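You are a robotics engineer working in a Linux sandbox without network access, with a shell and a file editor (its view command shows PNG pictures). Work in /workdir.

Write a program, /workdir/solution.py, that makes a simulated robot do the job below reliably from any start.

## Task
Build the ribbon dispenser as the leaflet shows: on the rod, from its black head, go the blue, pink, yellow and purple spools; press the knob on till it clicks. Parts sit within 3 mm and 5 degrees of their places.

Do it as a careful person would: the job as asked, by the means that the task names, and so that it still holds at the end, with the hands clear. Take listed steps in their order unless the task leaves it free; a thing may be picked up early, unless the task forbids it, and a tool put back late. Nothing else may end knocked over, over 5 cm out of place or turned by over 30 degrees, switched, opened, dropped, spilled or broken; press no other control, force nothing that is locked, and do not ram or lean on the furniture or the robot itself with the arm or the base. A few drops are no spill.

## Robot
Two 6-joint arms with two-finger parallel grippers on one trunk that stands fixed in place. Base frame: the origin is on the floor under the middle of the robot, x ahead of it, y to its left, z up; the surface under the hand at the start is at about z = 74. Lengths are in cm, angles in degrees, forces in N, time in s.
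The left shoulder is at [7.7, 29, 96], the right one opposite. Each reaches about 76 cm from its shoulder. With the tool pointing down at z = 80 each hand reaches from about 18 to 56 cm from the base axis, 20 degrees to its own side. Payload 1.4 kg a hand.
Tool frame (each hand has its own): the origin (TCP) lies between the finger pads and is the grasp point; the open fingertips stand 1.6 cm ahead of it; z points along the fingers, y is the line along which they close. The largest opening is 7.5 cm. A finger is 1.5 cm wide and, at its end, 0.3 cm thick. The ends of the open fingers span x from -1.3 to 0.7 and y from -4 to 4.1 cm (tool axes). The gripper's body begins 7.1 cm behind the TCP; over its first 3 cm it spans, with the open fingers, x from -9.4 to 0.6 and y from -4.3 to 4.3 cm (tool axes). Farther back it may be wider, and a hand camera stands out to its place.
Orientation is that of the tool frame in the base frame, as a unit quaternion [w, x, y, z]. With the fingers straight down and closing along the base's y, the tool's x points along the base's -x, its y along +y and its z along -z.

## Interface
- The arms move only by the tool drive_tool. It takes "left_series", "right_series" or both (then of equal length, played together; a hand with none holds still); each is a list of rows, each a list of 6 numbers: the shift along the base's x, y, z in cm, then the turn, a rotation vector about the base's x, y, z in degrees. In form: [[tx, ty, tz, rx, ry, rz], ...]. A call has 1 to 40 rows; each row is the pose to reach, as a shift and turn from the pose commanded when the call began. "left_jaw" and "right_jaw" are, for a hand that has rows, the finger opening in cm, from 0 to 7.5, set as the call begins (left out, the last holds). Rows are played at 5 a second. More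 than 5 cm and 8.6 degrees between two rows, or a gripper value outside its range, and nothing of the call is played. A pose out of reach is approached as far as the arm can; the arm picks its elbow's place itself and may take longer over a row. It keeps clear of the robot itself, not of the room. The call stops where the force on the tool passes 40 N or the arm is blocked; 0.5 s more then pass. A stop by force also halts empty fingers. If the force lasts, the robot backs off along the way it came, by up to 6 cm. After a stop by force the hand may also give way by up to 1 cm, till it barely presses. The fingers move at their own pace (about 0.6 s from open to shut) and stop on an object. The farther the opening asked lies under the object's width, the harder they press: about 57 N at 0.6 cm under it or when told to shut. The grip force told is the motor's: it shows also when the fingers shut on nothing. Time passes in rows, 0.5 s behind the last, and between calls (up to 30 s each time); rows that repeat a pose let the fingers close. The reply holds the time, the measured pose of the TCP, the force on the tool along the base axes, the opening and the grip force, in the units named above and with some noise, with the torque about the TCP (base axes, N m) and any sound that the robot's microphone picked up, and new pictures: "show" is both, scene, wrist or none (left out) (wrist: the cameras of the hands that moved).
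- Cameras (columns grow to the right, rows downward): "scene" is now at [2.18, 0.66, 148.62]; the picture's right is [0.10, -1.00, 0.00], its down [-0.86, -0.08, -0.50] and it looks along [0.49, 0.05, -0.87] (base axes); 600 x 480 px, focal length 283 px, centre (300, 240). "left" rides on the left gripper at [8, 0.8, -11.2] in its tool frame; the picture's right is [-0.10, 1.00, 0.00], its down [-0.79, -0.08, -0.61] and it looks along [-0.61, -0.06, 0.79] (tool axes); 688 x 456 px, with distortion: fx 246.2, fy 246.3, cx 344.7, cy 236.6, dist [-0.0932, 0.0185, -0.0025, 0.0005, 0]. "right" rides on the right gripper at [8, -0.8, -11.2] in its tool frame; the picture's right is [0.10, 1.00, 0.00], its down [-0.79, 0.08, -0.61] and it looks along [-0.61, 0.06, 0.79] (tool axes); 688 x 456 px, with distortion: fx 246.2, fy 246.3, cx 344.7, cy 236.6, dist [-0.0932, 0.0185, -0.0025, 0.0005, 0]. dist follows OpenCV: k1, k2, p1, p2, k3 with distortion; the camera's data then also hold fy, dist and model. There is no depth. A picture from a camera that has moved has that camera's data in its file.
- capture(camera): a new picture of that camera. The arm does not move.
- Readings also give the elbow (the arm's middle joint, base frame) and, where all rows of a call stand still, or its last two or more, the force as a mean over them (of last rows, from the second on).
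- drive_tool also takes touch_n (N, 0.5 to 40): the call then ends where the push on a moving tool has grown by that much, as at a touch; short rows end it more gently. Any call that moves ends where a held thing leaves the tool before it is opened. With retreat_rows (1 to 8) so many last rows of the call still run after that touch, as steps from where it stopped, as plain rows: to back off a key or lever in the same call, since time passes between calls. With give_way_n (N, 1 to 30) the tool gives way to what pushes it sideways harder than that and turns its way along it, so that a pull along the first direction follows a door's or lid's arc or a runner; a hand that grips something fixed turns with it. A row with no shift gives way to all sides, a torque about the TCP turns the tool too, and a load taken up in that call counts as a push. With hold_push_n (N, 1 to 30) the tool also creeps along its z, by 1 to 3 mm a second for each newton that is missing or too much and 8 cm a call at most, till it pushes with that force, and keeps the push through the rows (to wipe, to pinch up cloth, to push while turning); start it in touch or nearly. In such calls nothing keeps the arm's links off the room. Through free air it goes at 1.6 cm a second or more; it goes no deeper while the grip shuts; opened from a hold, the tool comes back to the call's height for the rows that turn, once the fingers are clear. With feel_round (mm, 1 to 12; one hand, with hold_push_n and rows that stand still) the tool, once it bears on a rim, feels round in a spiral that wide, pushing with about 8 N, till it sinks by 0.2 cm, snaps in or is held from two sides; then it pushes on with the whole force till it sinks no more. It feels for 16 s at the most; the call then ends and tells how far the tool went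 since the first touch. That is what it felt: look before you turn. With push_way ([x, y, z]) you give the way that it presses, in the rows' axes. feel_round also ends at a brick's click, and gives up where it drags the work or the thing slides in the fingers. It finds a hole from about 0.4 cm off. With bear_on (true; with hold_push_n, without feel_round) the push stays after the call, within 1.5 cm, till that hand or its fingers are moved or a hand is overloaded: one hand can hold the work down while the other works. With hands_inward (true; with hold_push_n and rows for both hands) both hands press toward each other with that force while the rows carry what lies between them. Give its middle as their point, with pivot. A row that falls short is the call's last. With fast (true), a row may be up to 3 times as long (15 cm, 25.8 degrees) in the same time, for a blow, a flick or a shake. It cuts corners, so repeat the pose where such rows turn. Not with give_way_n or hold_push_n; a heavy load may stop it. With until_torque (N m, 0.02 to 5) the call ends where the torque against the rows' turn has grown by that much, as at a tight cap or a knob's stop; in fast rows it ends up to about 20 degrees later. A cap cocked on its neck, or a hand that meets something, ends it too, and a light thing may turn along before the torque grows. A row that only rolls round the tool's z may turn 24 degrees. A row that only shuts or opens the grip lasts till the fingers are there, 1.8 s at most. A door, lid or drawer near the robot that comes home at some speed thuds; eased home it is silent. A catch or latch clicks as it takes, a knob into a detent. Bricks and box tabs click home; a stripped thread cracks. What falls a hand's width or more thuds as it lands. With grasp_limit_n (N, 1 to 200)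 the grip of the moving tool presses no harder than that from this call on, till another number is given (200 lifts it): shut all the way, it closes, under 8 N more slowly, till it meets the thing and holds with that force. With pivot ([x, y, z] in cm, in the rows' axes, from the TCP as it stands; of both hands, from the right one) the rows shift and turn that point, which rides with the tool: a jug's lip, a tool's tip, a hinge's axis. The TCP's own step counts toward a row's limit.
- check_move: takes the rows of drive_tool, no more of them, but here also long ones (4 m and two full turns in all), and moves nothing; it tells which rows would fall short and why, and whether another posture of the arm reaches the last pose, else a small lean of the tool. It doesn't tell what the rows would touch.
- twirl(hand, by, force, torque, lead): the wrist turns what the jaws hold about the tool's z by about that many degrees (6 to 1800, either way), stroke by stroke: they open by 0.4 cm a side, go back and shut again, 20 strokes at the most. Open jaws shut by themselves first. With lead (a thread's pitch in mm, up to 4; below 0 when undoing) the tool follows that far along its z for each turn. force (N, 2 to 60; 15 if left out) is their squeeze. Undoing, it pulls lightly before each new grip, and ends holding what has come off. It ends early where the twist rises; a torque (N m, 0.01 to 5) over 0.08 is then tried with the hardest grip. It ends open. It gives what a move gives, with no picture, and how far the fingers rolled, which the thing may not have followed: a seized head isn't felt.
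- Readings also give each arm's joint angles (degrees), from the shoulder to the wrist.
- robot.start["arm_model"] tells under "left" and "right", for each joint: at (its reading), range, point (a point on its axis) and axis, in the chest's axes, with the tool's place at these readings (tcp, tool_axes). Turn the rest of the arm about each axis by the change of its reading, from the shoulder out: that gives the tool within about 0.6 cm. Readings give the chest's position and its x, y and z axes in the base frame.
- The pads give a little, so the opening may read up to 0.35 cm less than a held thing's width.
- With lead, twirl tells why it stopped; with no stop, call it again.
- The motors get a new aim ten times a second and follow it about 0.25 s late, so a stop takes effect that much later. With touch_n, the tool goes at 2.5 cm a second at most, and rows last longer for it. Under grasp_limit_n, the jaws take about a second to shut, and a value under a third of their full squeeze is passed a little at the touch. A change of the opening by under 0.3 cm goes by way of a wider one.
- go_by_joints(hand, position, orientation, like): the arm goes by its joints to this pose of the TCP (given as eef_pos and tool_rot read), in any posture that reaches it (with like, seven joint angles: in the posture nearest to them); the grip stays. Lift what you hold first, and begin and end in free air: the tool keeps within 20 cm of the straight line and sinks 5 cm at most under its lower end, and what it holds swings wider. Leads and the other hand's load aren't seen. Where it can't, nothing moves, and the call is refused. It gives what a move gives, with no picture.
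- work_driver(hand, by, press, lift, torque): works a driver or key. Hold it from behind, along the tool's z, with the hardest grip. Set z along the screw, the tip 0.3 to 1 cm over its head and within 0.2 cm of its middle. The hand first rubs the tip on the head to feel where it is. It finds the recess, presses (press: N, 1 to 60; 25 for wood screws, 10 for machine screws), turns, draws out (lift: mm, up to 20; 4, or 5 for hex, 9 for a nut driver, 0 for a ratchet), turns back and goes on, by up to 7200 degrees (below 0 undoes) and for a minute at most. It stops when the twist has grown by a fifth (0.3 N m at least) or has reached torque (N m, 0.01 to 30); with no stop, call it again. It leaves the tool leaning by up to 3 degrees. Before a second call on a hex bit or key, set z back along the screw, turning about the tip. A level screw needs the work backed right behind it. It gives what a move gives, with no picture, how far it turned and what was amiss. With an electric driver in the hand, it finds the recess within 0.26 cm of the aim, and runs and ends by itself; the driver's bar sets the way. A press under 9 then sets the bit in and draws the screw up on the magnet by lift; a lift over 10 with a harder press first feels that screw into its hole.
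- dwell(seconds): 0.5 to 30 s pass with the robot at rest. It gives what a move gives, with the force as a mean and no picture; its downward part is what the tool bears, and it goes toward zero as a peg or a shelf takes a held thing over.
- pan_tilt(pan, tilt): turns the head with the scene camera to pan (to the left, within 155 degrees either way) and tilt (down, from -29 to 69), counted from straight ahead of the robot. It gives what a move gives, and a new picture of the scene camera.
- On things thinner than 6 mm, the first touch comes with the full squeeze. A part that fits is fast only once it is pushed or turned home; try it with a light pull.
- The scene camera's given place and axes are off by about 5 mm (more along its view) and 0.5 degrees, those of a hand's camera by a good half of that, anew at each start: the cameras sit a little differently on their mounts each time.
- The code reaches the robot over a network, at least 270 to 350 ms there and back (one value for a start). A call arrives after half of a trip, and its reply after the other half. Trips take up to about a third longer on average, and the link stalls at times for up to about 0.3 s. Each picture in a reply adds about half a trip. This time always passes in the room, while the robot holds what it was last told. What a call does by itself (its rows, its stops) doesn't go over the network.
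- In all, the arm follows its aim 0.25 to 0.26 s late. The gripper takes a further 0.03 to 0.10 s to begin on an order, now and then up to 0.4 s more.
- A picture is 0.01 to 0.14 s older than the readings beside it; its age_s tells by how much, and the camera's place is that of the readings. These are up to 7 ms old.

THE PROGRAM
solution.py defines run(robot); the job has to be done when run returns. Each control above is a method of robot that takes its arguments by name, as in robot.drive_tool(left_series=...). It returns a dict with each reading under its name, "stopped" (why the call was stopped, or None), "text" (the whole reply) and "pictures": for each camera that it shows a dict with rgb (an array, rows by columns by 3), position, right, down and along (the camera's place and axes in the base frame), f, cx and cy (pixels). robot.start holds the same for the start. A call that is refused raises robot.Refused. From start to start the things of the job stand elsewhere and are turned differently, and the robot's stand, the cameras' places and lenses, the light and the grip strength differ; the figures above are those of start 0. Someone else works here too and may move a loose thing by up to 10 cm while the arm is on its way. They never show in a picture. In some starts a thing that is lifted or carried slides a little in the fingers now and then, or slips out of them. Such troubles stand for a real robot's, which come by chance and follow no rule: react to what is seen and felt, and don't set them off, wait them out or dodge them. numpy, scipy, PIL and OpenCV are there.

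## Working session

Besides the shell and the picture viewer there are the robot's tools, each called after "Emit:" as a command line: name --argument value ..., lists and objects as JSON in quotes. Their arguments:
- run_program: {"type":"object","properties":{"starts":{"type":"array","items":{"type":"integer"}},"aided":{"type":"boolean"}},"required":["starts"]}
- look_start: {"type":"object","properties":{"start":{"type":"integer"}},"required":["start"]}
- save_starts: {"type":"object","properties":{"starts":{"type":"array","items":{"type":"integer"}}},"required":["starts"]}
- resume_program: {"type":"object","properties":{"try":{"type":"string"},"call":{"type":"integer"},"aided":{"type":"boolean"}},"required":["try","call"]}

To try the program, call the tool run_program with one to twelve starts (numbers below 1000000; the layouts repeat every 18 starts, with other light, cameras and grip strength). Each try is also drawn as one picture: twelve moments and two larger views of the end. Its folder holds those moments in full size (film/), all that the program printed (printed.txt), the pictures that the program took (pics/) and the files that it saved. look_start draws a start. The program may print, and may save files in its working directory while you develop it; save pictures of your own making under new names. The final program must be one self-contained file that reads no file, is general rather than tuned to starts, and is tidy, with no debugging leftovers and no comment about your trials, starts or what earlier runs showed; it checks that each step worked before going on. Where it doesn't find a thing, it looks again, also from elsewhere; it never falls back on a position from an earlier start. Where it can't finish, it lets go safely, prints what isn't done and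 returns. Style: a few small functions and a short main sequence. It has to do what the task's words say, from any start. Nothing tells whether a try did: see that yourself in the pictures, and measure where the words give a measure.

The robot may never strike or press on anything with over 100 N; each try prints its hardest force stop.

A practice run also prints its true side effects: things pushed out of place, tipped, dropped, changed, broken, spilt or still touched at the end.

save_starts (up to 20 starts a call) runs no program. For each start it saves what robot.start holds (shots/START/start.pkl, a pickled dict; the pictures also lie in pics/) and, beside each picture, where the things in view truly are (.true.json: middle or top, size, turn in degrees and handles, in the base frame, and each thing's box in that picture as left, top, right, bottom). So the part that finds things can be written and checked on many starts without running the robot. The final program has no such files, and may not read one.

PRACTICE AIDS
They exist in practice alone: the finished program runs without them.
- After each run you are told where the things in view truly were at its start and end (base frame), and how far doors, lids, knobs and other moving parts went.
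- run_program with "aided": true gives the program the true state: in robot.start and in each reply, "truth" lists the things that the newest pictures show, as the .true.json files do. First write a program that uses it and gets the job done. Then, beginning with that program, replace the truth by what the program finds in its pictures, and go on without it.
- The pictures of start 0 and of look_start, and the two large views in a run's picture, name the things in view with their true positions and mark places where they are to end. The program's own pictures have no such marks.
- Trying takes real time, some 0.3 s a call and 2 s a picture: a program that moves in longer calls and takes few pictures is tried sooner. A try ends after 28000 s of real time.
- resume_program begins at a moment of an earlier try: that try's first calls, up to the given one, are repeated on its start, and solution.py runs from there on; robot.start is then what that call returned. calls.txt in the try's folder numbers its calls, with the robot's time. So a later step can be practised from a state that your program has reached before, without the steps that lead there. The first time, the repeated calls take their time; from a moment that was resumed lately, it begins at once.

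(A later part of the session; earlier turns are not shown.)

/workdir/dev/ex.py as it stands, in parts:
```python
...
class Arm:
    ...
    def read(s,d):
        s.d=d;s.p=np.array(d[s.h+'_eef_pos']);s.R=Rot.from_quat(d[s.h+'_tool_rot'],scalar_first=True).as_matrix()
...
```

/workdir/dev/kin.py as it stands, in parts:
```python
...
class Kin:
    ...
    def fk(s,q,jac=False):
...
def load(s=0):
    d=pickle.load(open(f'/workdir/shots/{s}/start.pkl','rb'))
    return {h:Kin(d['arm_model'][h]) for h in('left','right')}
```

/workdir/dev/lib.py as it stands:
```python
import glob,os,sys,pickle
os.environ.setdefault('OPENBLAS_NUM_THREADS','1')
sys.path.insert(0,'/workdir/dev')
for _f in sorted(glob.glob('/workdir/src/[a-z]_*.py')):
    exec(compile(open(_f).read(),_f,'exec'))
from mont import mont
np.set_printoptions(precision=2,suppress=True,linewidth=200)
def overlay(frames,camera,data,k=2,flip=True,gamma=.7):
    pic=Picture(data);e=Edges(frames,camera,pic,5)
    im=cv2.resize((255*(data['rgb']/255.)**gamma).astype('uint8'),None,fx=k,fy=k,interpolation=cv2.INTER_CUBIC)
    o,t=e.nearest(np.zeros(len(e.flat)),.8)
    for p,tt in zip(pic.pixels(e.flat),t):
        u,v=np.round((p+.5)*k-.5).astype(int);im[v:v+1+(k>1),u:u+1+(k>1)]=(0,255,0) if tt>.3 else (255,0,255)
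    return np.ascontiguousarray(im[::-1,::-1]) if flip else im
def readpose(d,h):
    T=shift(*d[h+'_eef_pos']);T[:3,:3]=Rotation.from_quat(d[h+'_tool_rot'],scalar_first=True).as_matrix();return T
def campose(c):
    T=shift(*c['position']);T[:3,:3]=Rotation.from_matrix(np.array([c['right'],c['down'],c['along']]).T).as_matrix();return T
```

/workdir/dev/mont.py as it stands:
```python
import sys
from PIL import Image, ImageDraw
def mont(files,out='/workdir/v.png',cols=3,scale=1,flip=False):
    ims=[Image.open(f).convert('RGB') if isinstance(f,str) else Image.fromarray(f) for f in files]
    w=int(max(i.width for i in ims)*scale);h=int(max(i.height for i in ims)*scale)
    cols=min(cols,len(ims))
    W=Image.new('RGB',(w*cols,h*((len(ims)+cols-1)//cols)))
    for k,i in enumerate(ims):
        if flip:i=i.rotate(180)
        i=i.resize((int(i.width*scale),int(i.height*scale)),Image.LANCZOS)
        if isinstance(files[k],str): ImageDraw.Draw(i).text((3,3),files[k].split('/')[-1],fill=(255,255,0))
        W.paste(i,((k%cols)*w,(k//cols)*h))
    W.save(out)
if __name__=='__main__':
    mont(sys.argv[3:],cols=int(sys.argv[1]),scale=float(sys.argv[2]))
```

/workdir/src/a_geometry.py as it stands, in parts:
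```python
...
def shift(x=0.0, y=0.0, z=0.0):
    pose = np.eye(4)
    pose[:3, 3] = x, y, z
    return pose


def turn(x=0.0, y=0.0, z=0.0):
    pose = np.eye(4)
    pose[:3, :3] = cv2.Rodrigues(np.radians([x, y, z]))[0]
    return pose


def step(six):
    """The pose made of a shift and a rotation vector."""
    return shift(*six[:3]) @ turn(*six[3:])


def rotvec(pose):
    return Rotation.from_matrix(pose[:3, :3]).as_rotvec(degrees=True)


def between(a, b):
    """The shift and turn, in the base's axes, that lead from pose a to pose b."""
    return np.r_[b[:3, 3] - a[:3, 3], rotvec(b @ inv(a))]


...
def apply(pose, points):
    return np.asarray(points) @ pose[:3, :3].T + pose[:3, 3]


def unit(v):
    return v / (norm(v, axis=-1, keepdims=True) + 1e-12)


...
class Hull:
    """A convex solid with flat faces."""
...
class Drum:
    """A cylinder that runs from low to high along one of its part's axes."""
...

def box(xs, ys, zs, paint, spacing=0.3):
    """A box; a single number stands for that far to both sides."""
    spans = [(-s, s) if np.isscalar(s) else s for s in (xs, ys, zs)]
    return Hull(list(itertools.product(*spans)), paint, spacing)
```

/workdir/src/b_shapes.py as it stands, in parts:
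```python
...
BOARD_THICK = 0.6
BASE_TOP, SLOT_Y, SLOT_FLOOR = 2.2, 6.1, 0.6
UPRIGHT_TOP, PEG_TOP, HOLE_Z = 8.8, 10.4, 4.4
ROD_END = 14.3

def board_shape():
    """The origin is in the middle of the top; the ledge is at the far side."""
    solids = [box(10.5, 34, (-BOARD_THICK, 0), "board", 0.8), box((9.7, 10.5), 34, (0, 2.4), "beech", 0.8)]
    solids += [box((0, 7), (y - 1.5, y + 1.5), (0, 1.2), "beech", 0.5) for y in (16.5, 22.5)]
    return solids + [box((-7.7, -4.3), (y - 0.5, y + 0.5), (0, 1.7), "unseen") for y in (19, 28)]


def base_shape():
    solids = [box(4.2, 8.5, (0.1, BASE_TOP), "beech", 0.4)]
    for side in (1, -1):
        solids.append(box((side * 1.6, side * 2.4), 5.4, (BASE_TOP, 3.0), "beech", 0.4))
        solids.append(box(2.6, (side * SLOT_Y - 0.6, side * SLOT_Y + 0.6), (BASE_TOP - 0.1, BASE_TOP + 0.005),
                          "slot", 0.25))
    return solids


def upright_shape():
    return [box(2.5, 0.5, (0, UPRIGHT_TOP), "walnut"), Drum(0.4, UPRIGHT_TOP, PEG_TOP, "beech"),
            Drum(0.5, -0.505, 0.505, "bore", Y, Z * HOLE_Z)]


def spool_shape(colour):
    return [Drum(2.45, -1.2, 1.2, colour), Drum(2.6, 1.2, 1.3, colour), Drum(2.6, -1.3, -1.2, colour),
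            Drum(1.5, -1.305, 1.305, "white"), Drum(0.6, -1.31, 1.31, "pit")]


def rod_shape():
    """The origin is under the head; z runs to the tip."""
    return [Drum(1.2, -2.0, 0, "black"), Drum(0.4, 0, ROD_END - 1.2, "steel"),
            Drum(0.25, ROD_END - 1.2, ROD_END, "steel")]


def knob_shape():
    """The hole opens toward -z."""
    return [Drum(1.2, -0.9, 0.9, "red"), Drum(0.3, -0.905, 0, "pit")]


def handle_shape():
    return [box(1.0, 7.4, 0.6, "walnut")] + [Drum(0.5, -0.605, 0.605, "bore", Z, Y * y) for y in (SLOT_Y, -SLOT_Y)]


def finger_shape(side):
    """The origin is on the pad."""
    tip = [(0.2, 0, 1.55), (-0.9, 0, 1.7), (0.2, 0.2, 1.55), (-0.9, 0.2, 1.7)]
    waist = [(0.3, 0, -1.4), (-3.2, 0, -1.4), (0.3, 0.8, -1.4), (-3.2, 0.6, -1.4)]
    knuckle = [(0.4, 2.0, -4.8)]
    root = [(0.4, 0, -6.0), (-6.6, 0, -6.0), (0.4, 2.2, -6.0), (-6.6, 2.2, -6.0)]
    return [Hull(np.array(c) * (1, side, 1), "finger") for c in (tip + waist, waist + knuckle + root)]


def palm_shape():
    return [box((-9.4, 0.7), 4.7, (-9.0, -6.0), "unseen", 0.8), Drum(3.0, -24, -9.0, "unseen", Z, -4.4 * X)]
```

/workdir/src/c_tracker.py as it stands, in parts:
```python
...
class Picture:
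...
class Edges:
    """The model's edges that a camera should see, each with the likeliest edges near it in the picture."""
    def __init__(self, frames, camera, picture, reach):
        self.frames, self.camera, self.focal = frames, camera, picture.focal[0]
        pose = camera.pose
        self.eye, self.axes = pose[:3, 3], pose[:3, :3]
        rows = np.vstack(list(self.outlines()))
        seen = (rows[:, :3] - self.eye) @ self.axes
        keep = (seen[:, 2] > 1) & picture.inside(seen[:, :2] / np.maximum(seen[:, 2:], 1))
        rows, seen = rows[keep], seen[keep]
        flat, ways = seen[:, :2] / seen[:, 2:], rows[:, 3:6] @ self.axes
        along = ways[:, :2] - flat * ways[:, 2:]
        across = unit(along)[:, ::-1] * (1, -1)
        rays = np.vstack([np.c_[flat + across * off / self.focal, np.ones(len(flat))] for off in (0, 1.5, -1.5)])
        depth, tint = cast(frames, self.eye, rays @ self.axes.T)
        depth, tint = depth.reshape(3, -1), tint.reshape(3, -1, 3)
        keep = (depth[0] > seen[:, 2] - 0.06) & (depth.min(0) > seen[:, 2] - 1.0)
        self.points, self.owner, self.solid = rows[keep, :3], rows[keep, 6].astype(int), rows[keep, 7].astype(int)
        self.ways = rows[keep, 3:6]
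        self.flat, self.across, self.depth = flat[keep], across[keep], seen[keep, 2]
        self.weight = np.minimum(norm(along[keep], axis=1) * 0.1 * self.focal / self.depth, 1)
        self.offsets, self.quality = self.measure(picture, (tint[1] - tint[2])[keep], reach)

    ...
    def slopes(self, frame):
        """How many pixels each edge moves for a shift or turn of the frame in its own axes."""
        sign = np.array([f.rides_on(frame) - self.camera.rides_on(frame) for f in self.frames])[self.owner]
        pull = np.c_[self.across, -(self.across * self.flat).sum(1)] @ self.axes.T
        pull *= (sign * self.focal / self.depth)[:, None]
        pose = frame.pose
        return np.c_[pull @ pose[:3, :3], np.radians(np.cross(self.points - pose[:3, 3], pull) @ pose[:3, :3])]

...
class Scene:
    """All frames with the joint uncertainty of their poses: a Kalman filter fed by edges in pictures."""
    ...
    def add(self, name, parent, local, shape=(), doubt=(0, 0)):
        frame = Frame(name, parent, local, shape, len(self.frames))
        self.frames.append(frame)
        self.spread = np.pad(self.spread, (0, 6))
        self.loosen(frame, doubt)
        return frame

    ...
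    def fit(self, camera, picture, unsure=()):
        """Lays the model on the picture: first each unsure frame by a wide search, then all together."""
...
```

View /workdir/v.png

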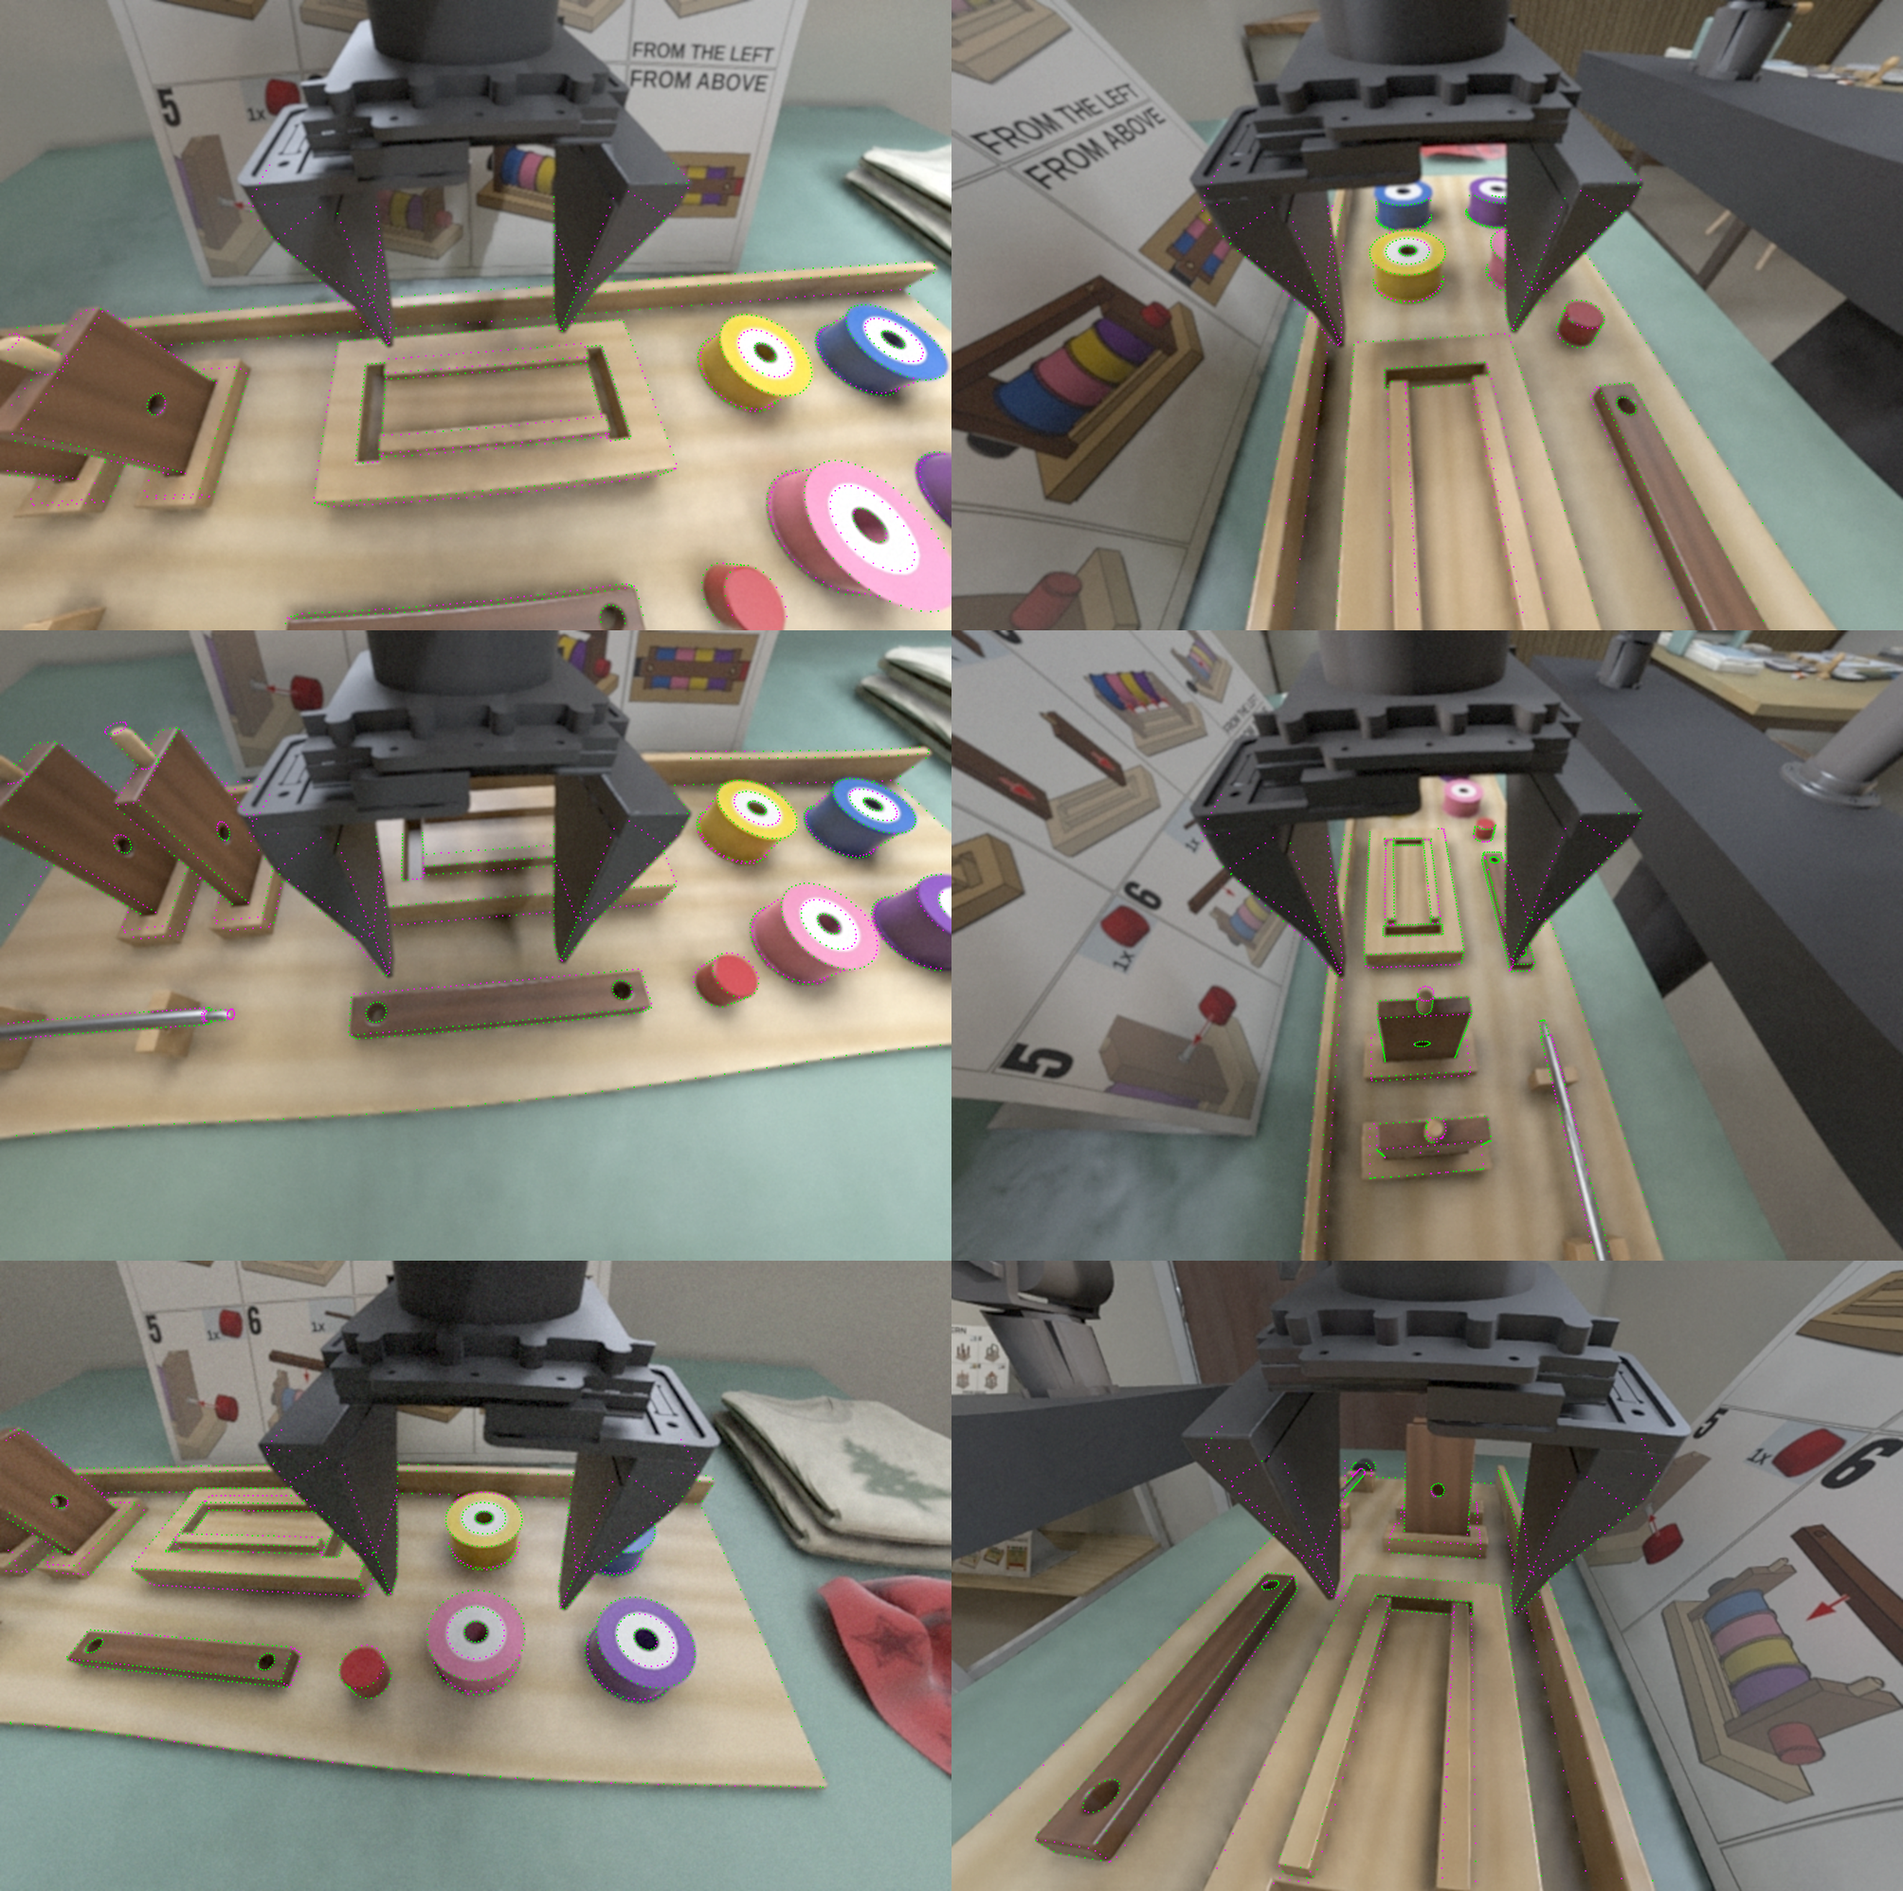

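```bash
cd /workdir/dev; cat > edgefit.py <<'E'
from lib import *
from collections import defaultdict
out,rec,errs=pickle.load(open('/tmp/meas.pkl','rb'))
SH={'board':board_shape(),'base':base_shape(),'upright':upright_shape(),'spool':spool_shape('blue'),'handle':handle_shape(),'knob':knob_shape(),'rod':rod_shape()}
G=defaultdict(list)
for name,P,W,K,J,O,Q in rec:
    if name not in SH or (len(sys.argv)>1 and name not in sys.argv):continue
    for p,w,k,j,o,q in zip(P,W,K,J,O,Q):
        s=SH[name][k]
        if isinstance(s,Hull):
            a=np.abs(w).argmax();b=[i for i in range(3) if i!=a]
            sg=np.where(p<0,-1,1) if name!='board' else np.ones(3);sg[2]=1
            pp=p*sg
            if name=='board' and k==3:pp=pp-[0,6,0]
            G[(name,s.paint,'xyz'[b[0]]+'xyz'[b[1]],round(pp[b[0]],2),round(pp[b[1]],2))].append(((j*sg)[b],o,q))
        else:
            l=(p-s.middle)@s.axis;r=unit(p-s.middle-l*s.axis)
            if abs(w@s.axis)>.9: G[(name,s.paint,'r-',s.radius,0)].append(([j@r,0],o,q))
            else:
                G[(name,s.paint,'rl',s.radius,round(p@s.axis,2))].append(([j@r,j@s.axis],o,q))
                if s.paint=='bore':G[(name,s.paint,'rc',s.radius,round(norm(s.middle),2))].append(([j@r,j@unit(s.middle)],o,q))
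            if name=='rod':G[(name,s.paint,'xy',0,0)].append((j[:2],o,q))
g=np.arange(-.4,.401,.02);D=np.array([(a,b) for a in g for b in g])
for key in sorted(G):
    v=G[key]
    if len(v)<15:continue
    v=v[::max(1,len(v)//600)]
    J,O,Q=[np.array([x[i] for x in v]) for i in range(3)]
    sc=(Q*np.exp(-.5*np.minimum(((O-(D@J.T)[...,None])/.6)**2,50))).max(2).mean(1)-1e-3*(D**2).sum(1)
    d=D[sc.argmax()]
    if sc.max()>.12:print(*key[:3],'%.2f %.2f -> %.2f %.2f  %.2f>%.2f'%(key[3],key[4],key[3]+d[0],key[4]+d[1],sc[len(D)//2],sc.max()))
E
python3 edgefit.py | paste - - | column -t -s$'\t'
```

```text
bash: column: command not found
```

```bash
cd /workdir/dev; python3 edgefit.py
```

```text
base beech xy 1.60 5.40 -> 1.52 5.36  0.30>0.36
base beech xy 2.40 5.40 -> 2.28 5.38  0.16>0.26
base beech xy 4.20 8.50 -> 4.20 8.48  0.31>0.33
base beech xz 1.60 2.20 -> 1.50 2.22  0.28>0.55
base beech xz 1.60 3.00 -> 1.50 3.00  0.28>0.47
base beech xz 2.40 2.20 -> 2.34 2.22  0.36>0.53
base beech xz 2.40 3.00 -> 2.30 3.00  0.22>0.39
base beech xz 4.20 0.10 -> 4.42 0.48  0.04>0.22
base beech xz 4.20 2.20 -> 4.20 2.20  0.60>0.60
base beech yz 5.40 2.20 -> 5.54 2.12  0.16>0.49
base beech yz 5.40 3.00 -> 5.40 3.02  0.57>0.59
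base beech yz 8.50 0.10 -> 8.34 0.20  0.12>0.31
base beech yz 8.50 2.20 -> 8.48 2.18  0.49>0.50
base slot xz 2.60 2.20 -> 2.56 2.18  0.55>0.68
base slot xz 2.60 2.21 -> 2.52 2.33  0.44>0.58
base slot yz 5.50 2.20 -> 5.56 2.20  0.40>0.71
base slot yz 5.50 2.21 -> 5.56 2.21  0.39>0.68
base slot yz 6.70 2.20 -> 6.66 2.20  0.59>0.72
base slot yz 6.70 2.21 -> 6.66 2.21  0.65>0.80
board beech xy 7.00 15.00 -> 7.40 14.96  0.05>0.30
board beech xy 7.00 18.00 -> 7.40 18.18  0.11>0.22
board beech xy 9.70 -34.00 -> 9.76 -34.04  0.61>0.70
board beech xy 9.70 34.00 -> 9.72 33.98  0.48>0.49
board beech xz 0.00 0.00 -> -0.40 -0.12  0.01>0.22
board beech xz 0.00 1.20 -> -0.40 1.30  0.04>0.26
board beech xz 7.00 1.20 -> 7.40 1.46  0.04>0.17
board beech xz 9.70 0.00 -> 9.70 0.04  0.37>0.39
board beech xz 9.70 2.40 -> 9.76 2.36  0.58>0.65
board beech xz 10.50 2.40 -> 10.46 2.40  0.50>0.54
board beech yz 15.00 0.00 -> 14.96 0.02  0.67>0.69
board beech yz 15.00 1.20 -> 14.94 1.34  0.32>0.57
board beech yz 18.00 0.00 -> 18.04 -0.22  0.22>0.48
board beech yz 18.00 1.20 -> 18.08 1.38  0.29>0.42
board board xz -10.50 -0.60 -> -10.48 -0.20  0.19>0.47
board board xz -10.50 0.00 -> -10.48 -0.02  0.58>0.61
board board yz -34.00 -0.60 -> -33.64 -1.00  0.12>0.77
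board board yz -34.00 0.00 -> -34.00 0.00  0.80>0.80
board board yz 34.00 0.00 -> 34.00 0.00  0.68>0.68
handle bore rc 0.50 6.10 -> 0.48 6.10  0.43>0.45
handle bore rl 0.50 0.60 -> 0.48 0.58  0.45>0.48
handle bore rl 0.50 0.61 -> 0.48 0.59  0.43>0.44
handle walnut xy 1.00 7.40 -> 0.98 7.30  0.31>0.39
handle walnut xz 1.00 -0.60 -> 1.02 -0.42  0.40>0.50
handle walnut xz 1.00 0.60 -> 1.00 0.60  0.46>0.46
handle walnut yz 7.40 -0.60 -> 7.34 -0.56  0.31>0.74
handle walnut yz 7.40 0.60 -> 7.38 0.56  0.61>0.70
knob red r- 1.20 0.00 -> 1.16 0.00  0.47>0.53
knob red rl 1.20 -0.90 -> 1.18 -0.80  0.43>0.59
knob red rl 1.20 0.90 -> 1.14 0.88  0.40>0.52
rod black r- 1.20 0.00 -> 1.18 0.00  0.43>0.46
rod black rl 1.20 -2.00 -> 1.18 -2.00  0.61>0.62
rod black rl 1.20 0.00 -> 1.08 -0.28  0.10>0.26
rod black xy 0.00 0.00 -> 0.00 -0.02  0.33>0.33
rod steel r- 0.25 0.00 -> 0.27 0.00  0.37>0.37
rod steel r- 0.40 0.00 -> 0.40 0.00  0.33>0.33
rod steel rl 0.25 13.10 -> 0.23 13.06  0.24>0.25
rod steel rl 0.25 14.30 -> 0.07 14.28  0.12>0.23
rod steel rl 0.40 0.00 -> 0.30 -0.28  0.16>0.34
rod steel rl 0.40 13.10 -> 0.32 13.18  0.24>0.28
rod steel xy 0.00 0.00 -> -0.02 0.00  0.28>0.30
spool blue r- 2.45 0.00 -> 2.37 0.00  0.25>0.42
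spool blue rl 2.45 -1.20 -> 2.61 -1.26  0.08>0.48
spool blue rl 2.60 -1.20 -> 2.62 -1.24  0.49>0.58
spool blue rl 2.60 1.30 -> 2.60 1.32  0.62>0.64
spool pit rl 0.60 1.31 -> 0.64 1.33  0.56>0.69
spool white rl 1.50 1.30 -> 1.62 1.32  0.20>0.72
spool white rl 1.50 1.31 -> 1.62 1.33  0.21>0.71
upright beech r- 0.40 0.00 -> 0.42 0.00  0.33>0.33
upright beech rl 0.40 8.80 -> 0.38 8.78  0.25>0.25
upright beech rl 0.40 10.40 -> 0.26 10.30  0.22>0.32
upright bore rc 0.50 4.40 -> 0.44 4.42  0.30>0.32
upright bore rl 0.50 -0.51 -> 0.46 -0.47  0.32>0.35
upright bore rl 0.50 -0.50 -> 0.46 -0.46  0.32>0.38
upright bore rl 0.50 0.50 -> 0.26 0.40  0.26>0.33
upright bore rl 0.50 0.51 -> 0.48 0.53  0.30>0.33
upright walnut xy 2.50 0.50 -> 2.50 0.46  0.34>0.36
upright walnut xz 2.50 8.80 -> 2.40 8.96  0.25>0.32
upright walnut yz 0.50 8.80 -> 0.48 8.86  0.27>0.36
```

```bash
cd /workdir; python3 - <<'E'
import re
s=open('src/b_shapes.py').read()
s=s.replace('2.2, 6.1, 0.6','2.2, 6.1, 0.7').replace('8.8, 10.4, 4.4','8.9, 10.4, 4.42').replace('ROD_END = 14.3','HEAD, ROD_STEP, ROD_END = 1.8, 13.4, 14.5')
s=s.replace('box((0, 7), (y - 1.5, y + 1.5), (0, 1.2)','box((-0.5, 7.5), (y - 1.55, y + 1.55), (0, 1.35)')
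s=s.replace('side * 1.6, side * 2.4','side * 1.5, side * 2.3').replace('box(2.6, (side * SLOT_Y - 0.6, side * SLOT_Y + 0.6)','box(2.56, (side * SLOT_Y - 0.55, side * SLOT_Y + 0.55)')
s=s.replace('Drum(2.45, -1.2, 1.2, colour)','Drum(2.38, -1.2, 1.2, colour)').replace('Drum(1.5, -1.305','Drum(1.62, -1.305').replace('Drum(0.6, -1.31','Drum(0.64, -1.31')
s=s.replace('Drum(0.5, -0.505','Drum(0.47, -0.505').replace('Drum(0.5, -0.605','Drum(0.48, -0.605')
s=s.replace('Drum(0.4, UPRIGHT_TOP, PEG_TOP, "beech")','Drum(0.4, UPRIGHT_TOP, PEG_TOP - 0.4, "beech"), Ball(0.4, Z * (PEG_TOP - 0.4), "beech")')
s=s.replace('''[Drum(1.2, -2.0, 0, "black"), Drum(0.4, 0, ROD_END - 1.2, "steel"),
            Drum(0.25, ROD_END - 1.2, ROD_END, "steel")]''','''[Drum(1.19, -HEAD, 0, "black"), Drum(0.4, 0, ROD_STEP, "steel"),
            Drum(0.28, ROD_STEP, ROD_END - 0.28, "steel"), Ball(0.28, Z * (ROD_END - 0.28), "steel")]''')
open('src/b_shapes.py','w').write(s)
s=open('src/a_geometry.py').read()
s=s.replace('''def box(xs''','''class Ball:
    def __init__(self, radius, middle, paint):
        self.radius, self.middle, self.paint = radius, middle, paint
        self.skin = middle + radius * np.vstack([np.eye(3), -np.eye(3)])

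    def distance(self, points):
        return norm(points - self.middle, axis=1) - self.radius

    def hit(self, eye, rays):
        start = eye - self.middle
        a, b = (rays * rays).sum(1), rays @ start
        square = b * b - a * (start @ start - self.radius ** 2)
        enter = (-b - np.sqrt(np.abs(square))) / a
        return np.where((square > 0) & (enter > 0), enter, np.inf), unit(start + rays * enter[:, None])

    def edges(self, eye):
        view = unit(eye - self.middle)
        side, phases = unit(np.cross(view, X + Y / 3)), np.linspace(0, 2 * np.pi, 16, endpoint=False)[:, None]
        spokes = np.cos(phases) * side + np.sin(phases) * np.cross(view, side)
        return self.middle + self.radius * spokes, np.cross(spokes, view)


def box(xs''')
open('src/a_geometry.py','w').write(s)
s=open('src/c_tracker.py').read()
s=s.replace('''(depth.min(0) > seen[:, 2] - 1.0)
''','''(depth.min(0) > seen[:, 2] - 1.0)
        keep &= ~(norm(tint[1] - tint[2], axis=1) < 0.12)
''')
open('src/c_tracker.py','w').write(s)
E
cd dev; cat > fingfit.py <<'E'
from lib import *
from scipy.optimize import least_squares
from meas import world
import json
# nominal mounts
D=[pickle.load(open(f'/workdir/shots/{s}/start.pkl','rb')) for s in range(18)]
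M={}
for h in('left','right'):
    Ts=[inv(readpose(d,h))@campose(d['pictures'][h]) for d in D]
    M[h]=np.r_[np.mean([T[:3,3] for T in Ts],0),np.mean([rotvec(T) for T in Ts],0)];print(h,M[h])
L6=pickle.load(open('/workdir/runs/004_start6/log.pkl','rb'))
sets=[(h,[d]) for d in D for h in M];sets[12]=('left',[D[6],L6[1],L6[47],L6[49]])
rec=[];ms=[];out=[]
for h,ds in sets:
    S=Scene();tool=S.add('tool',None,turn(0,180,0),palm_shape());cam=S.add('cam',tool,step(M[h]),(),(.2,.3))
    F=[S.add('f',tool,np.eye(4),finger_shape(s)) for s in(1,-1)]
    for d in ds:
        for f,s in zip(F,(1,-1)):f.local=shift(0,s*d[h+'_width']/2,0)
        pic=Picture(d['pictures'][h]);S.fit(cam,pic,[cam])
    ms.append(between(step(M[h]),cam.local)*([1,1,1,1,1,1] if h=='left' else [1,-1,1,-1,1,-1]))
    for d in ds:
        for f,s in zip(F,(1,-1)):f.local=shift(0,s*d[h+'_width']/2,0)
        pic=Picture(d['pictures'][h]);e=Edges(S.frames,cam,pic,5)
        if len(ds)>1:out.append(overlay(S.frames,cam,d['pictures'][h],3,False)[570:1140,510:1600])
        for n,f,s in((2,F[0],1),(3,F[1],-1)):
            m=e.owner==n;sg=np.array([1,s,1])
            rec+=list(zip(apply(inv(f.pose),e.points[m])*sg,e.slopes(f)[m,:3]*sg,e.offsets[m],e.quality[m]))*(5 if d[h+'_width']<7 else 1)
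print(np.mean(ms,0),np.std(ms,0))
from collections import defaultdict
G=defaultdict(list)
for p,j,o,q in rec:G[tuple(p.round(2))].append((j,o[q.argmax()],q.max()))
for p in sorted(G,key=lambda p:(p[1]>0,p[0]>0,p[2]))[::2]:
    v=G[p]
    if len(v)<30:continue
    J,O,Q=[np.array([x[i] for x in v]) for i in range(3)];O=np.clip(O,-6,6)
    r=least_squares(lambda d:np.r_[Q*(J@d-O),d*8],np.zeros(3),loss='cauchy',f_scale=.7)
    print(np.array(p),'->',p+r.x,'%.2f %.2f'%(np.median(np.abs(O)),np.median(np.abs(J@r.x-O))))
mont(out,cols=2,scale=.8)
E
python3 fingfit.py
```

```text
left [  8.     0.78 -11.13 -28.43 -31.36  91.79]
right [  8.    -0.79 -11.11 -30.54 -27.73  81.13]
[-0.33 -0.01 -0.07 -0.07  0.03  0.02] [0.19 0.15 0.2  0.15 0.09 0.08]
[-4.01  0.   -2.49] -> [-4.07  0.06 -2.46] 0.79 0.27
[-3.65  0.   -2.01] -> [-3.69  0.04 -1.98] 0.45 0.18
[-3.29  0.   -1.52] -> [-3.34  0.03 -1.49] 0.29 0.17
[-3.05  0.   -1.4 ] -> [-3.05  0.05 -1.22] 0.37 0.17
[-2.93  0.   -1.04] -> [-2.95  0.01 -1.02] 0.12 0.11
[-2.58  0.   -0.57] -> [-2.61  0.   -0.55] 0.18 0.13
[-2.23  0.   -0.09] -> [-2.25 -0.01 -0.08] 0.34 0.13
[-1.87  0.    0.39] -> [-1.87 -0.01  0.39] 0.21 0.14
[-1.52  0.    0.87] -> [-1.52 -0.    0.87] 0.15 0.13
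[-1.17  0.    1.34] -> [-1.16  0.01  1.33] 0.27 0.16
[-0.21  0.    1.61] -> [-0.21  0.02  1.63] 0.27 0.20
[-0.76  0.    1.68] -> [-0.77  0.    1.6 ] 0.49 0.23
[0.2 0.  1.4] -> [0.22 0.24 1.4 ] 3.76 0.37
[-0.06  2.2  -6.  ] -> [-0.06  2.24 -5.94] 1.94 1.77
[-0.67  2.2  -6.  ] -> [-0.67  2.2  -5.99] 2.06 2.01
[-1.27  2.2  -6.  ] -> [-1.27  2.17 -5.99] 2.61 2.95
[ 0.4   1.41 -6.  ] -> [ 0.39  1.41 -6.19] 2.60 4.29
[ 0.4   2.04 -6.  ] -> [ 0.39  2.04 -6.18] 3.76 2.83
[ 0.4   2.18 -5.85] -> [ 1.2   1.52 -5.85] 0.95 0.55
[ 0.4   2.12 -5.55] -> [ 0.46  2.24 -5.54] 3.57 1.21
[ 0.4   2.02 -4.95] -> [ 0.38  2.11 -4.94] 1.34 0.46
[ 0.4   1.92 -4.67] -> [ 0.36  2.05 -4.64] 1.29 0.32
[ 0.39  1.77 -4.41] -> [ 0.46  1.82 -4.39] 2.03 0.24
[ 0.38  1.75 -4.09] -> [ 0.38  1.77 -4.08] 0.49 0.23
[ 0.36  1.55 -3.52] -> [ 0.37  1.55 -3.52] 0.20 0.18
[ 0.35  1.35 -2.96] -> [ 0.35  1.34 -2.96] 0.18 0.17
[ 0.33  1.15 -2.39] -> [ 0.37  1.08 -2.4 ] 0.42 0.20
[ 0.31  0.95 -1.82] -> [ 0.31  0.91 -1.83] 0.68 0.20
[ 0.3   0.77 -1.25] -> [ 0.27  0.74 -1.26] 0.96 0.15
[ 0.28  0.65 -0.66] -> [ 0.32  0.56 -0.67] 0.88 0.20
[ 0.26  0.53 -0.07] -> [ 0.32  0.46 -0.08] 0.35 0.21
[0.24 0.41 0.52] -> [0.29 0.38 0.52] 0.21 0.20
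[0.22 0.29 1.11] -> [0.35 0.22 1.1 ] 0.63 0.22
[0.2  0.1  1.55] -> [0.2  0.1  1.57] 0.28 0.28
```

View /workdir/v.png

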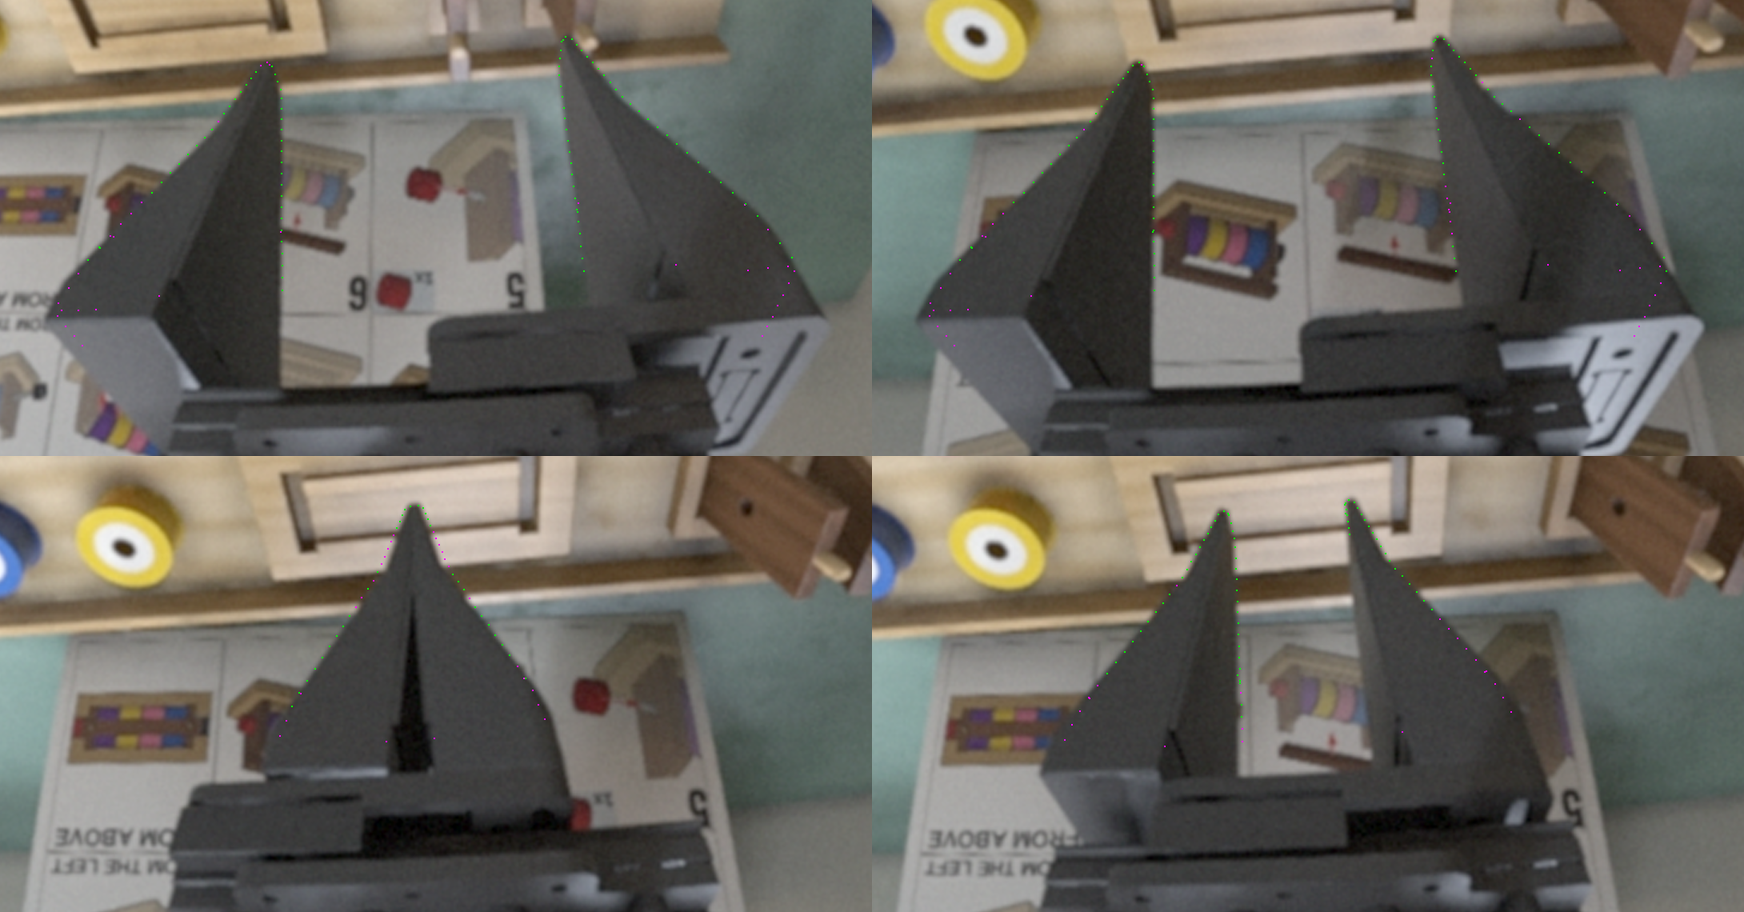

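```bash
cd /workdir; python3 - <<'E'
s=open('src/b_shapes.py').read()
a=s.index('    tip = [');b=s.index('    return [Hull(np.array(c)')
s=s[:a]+'''    tip = [(0.6, 0, 1.6), (-0.6, 0, 1.7), (0.6, 0.14, 1.6), (-0.6, 0.14, 1.7)]
    waist = [(0.63, 0, -1.0), (-2.63, 0, -1.0), (0.63, 0.62, -1.0), (-2.63, 0.62, -1.0)]
    knuckle = [(0.7, 0, -4.7), (-5.5, 0, -4.7), (0.7, 2.04, -4.7), (-5.5, 2.04, -4.7)]
    solids = [Hull(np.array(corners) * (1, side, 1), "finger") for corners in (tip + waist, waist + knuckle)]
    return solids + [box((-6.4, 0.8), (0, side * 2.4), (-6.6, -4.6), "unseen", 0.8)]
'''+s[s.index('\n',b)+1:]
open('src/b_shapes.py','w').write(s)
E
cd dev; python3 fingfit.py | sed -n 3p; python3 meas.py 1 >/dev/null; cat > /tmp/a.py <<'E'
import sys;sys.path.insert(0,'/workdir/dev')
from lib import *
import kin
out,rec,errs=pickle.load(open('/tmp/meas.pkl','rb'))
pq=None
for bx,h,q,rd,tl,cam in errs:
    K=kin.load(6 if bx<40 else 0)[h];q=np.array(q)
    p,R,J,_=K.fk(q,True);k=[0,1,3,4,5,6]
    e=between(rd,tl)
    print(bx,h[0],q[k].round().astype(int),np.linalg.solve(J[:,k],e),''.join('+' if x>0 else '-' for x in (q-pq)[k]) if pq is not None else '', (p-rd[:3,3]))
    pq=q
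E
python3 /tmp/a.py; python3 edgefit.py base upright rod
```

```text
[-0.06 -0.01  0.06 -0.04 -0.11  0.03] [0.24 0.15 0.22 0.16 0.08 0.09]
36.5 l [36 35 72 72 89 36] [-0.81  0.8  -2.16  3.29  0.47  0.08]  [0.02 0.06 0.03]
36.5 l [32 53 65 63 90 32] [-0.59  1.07 -2.79  3.84  0.57 -0.  ] -+--+- [ 0.02 -0.02  0.04]
36.5 l [34 49 74 48 89 -6] [-1.18  0.97 -2.12  3.62  0.33 -0.45] +-+--- [ 0.01  0.02 -0.03]
36.5 l [ 42  53  69  65  97 -47] [-1.24  1.46 -3.18  3.74  0.56 -0.46] ++-++- [ 0.02 -0.01  0.02]
36.5 l [ 45  53  65  55  83 -44] [-1.46  1.41 -2.68  4.03  0.46 -0.96] ++---+ [-0.04  0.03 -0.04]
36.5 l [ 39  43  88  29 105  36] [-0.77  0.34 -1.22  3.14 -0.97 -1.06] --+-++ [-0.02 -0.01 -0.01]
36.5 l [28 49 74 52 93 28] [-0.79  0.94 -2.33  3.43  0.36 -0.16] -+-+-- [-0.02 -0.04  0.01]
36.5 l [35 43 93 53 85 34] [-1.18  0.86 -1.86  2.93  0.46 -0.52] +-++-+ [-0.02 -0.05  0.01]
36.5 l [ 49  45  91  57  97 -30] [-1.52  1.11 -2.03  3.13  0.84 -0.34] ++-++- [-0.03  0.01 -0.  ]
36.5 l [ 55  48  81  51  90 -25] [-1.45  0.76 -1.26  2.92  0.79 -0.77] ++---+ [-0.01 -0.01  0.03]
36.5 l [ 53  37 100  25  97  22] [-1.11  0.41 -0.26  2.26  0.4  -0.72] --+-++ [ 0.02  0.02 -0.03]
36.5 l [35 18 98 64 90 35] [-0.95  1.   -1.62  2.7   0.37 -0.34] ---+-+ [-0.    0.04 -0.02]
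36.5 l [ 8 37 76 76 89  8] [-0.56  1.75 -3.57  3.59 -0.17  0.13] -+-+-- [-0.03  0.01 -0.01]
36.5 l [ 23  24  96  60  90 -67] [-1.21  1.58 -2.64  3.32  0.01 -0.37] +-+-+- [-0.01 -0.04 -0.  ]
36.5 l [ 14  15 108  43  76 -44] [-0.89  0.92 -1.37  2.63 -0.23 -0.52] --+--+ [-0.02 -0.   -0.04]
36.5 l [ 2 22 98 52 96 41] [ 0.    0.75 -1.64  2.7  -0.43  0.5 ] -+-+++ [ 0.   -0.03 -0.03]
36.5 l [  5   1 122  57  90   5] [-0.67  0.94 -1.56  2.44 -0.22  0.26] +-++-- [ 0.02 -0.    0.02]
41.5 l [ 37  65  19  80 102  35] [ 1.04 -8.42 16.65 -9.26  2.1   1.95] ++-+++ [0.03 0.03 0.02]
41.5 l [ 36  62  44  58 102  35] [ 0.97 -1.98  3.66 -2.52  2.18  2.13] --+--- [-0.04  0.   -0.08]
41.5 l [35 74 19 75 98 35] [ 0.93 -6.16 12.19 -6.83  2.06  2.01] -+-+-- [-0.01 -0.01 -0.01]
41.5 l [ 30  50  68  43  62 -55] [ 0.66 -1.12  1.75 -1.32  2.35  1.86] --+--- [ 0.01 -0.01  0.  ]
41.5 l [ 35  59  54  46  62 -50] [ 0.61 -1.06  1.74 -1.11  2.59  1.74] ++-+++ [-0.02  0.03  0.03]
41.5 l [ 46  32 105  18 113  40] [ 0.83 -1.05  1.87 -1.62  2.1   2.  ] +-+-++ [-0.01  0.02 -0.01]
41.5 l [ 56  52  69  37 117  50] [ 0.95 -0.9   2.08 -1.69  2.28  2.15] ++-+++ [-0.03  0.   -0.04]
41.5 l [ 17  19 102  27 100  15] [ 0.97 -1.89  2.18 -1.3   2.13  2.2 ] --+--- [ 0.02 -0.01  0.02]
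41.5 l [  4  36  76  66  56 -85] [ 0.4  -1.37  1.85 -1.58  2.    1.8 ] -+-+-- [ 0.02  0.05 -0.01]
41.5 l [ -14   48   65   88   36 -115] [ 0.21 -0.8   1.32 -1.67  1.96  1.65] -+-+-- [0.01 0.   0.02]
41.5 l [ -12   57   73   76   26 -118] [ 0.05 -1.41  2.28 -2.73  2.07  2.02] +++--- [0.03 0.03 0.03]
41.5 l [ 21  10 131  14  99  18] [ 0.82 -1.91  1.71 -0.92  1.79  2.17] +-+-++ [-0.02 -0.02  0.01]
41.5 r [21 34 98 48 90 21] [-0.69 -0.61  0.32  0.45 -0.97  1.22] ++-+-+ [ 0.04 -0.01 -0.03]
41.5 r [ 30  30 104  46  90 -60] [-1.17 -0.25 -0.05  0.8  -0.92  0.87] +-+-+- [ 0.04 -0.02  0.04]
41.5 r [  -8   25  118   43   51 -100] [-1.02 -0.08 -0.46  0.79 -0.73  0.74] --+--- [ 0.01 -0.02  0.03]
36.6 r [28 28 92 60 90 27] [-0.3   1.92 -3.1   3.73  1.17 -0.78] ++-+++ [ 0.02  0.   -0.  ]
36.6 r [ 33  26 114  31  95  32] [-0.71  1.31 -2.24  3.71  1.05 -1.11] +-+-++ [0.01 0.04 0.02]
36.6 r [ 38  18 133   0 111  33] [-1.07  1.11 -1.2   2.44  0.41 -1.46] +-+-++ [ 0.01 -0.02  0.01]
36.6 r [ 48  44  90  57 100 -40] [-0.99  1.57 -2.66  3.8   1.94 -1.04] ++-+-- [ 0.   -0.03 -0.03]
36.6 r [ 46  57  58  64  90 -44] [-0.69  2.26 -4.11  4.76  1.26 -1.14] -+-+-- [ 0.04  0.   -0.05]
36.6 r [ 47  54  63  52  80 -43] [-0.84  2.51 -4.27  5.6   1.34 -1.28] +-+--+ [-0.05  0.03 -0.02]
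36.6 r [ 50  61  52  48  74 -38] [-0.84  3.08 -5.62  6.79  1.3  -1.3 ] ++---+ [0.03 0.05 0.06]
36.6 r [ 50  55  68  26  73 -26] [-0.71  2.23 -3.72  5.9   1.1  -1.16] --+--+ [0.04 0.01 0.05]
36.6 r [60 63 48 58 90  0] [-1.3  -0.03 -0.34  4.02  0.4  -1.11] ++-+++ [ 0.01 -0.    0.01]
36.6 r [51 26 85 59 93 20] [-0.51  1.22 -1.54  3.41  1.47 -1.02] --++++ [-0.   -0.    0.01]Traceback (most recent call last):
  File "/workdir/dev/edgefit.py", line 17, in <module>
    l=(p-s.middle)@s.axis;r=unit(p-s.middle-l*s.axis)
                   ^^^^^^
AttributeError: 'Ball' object has no attribute 'axis'
```

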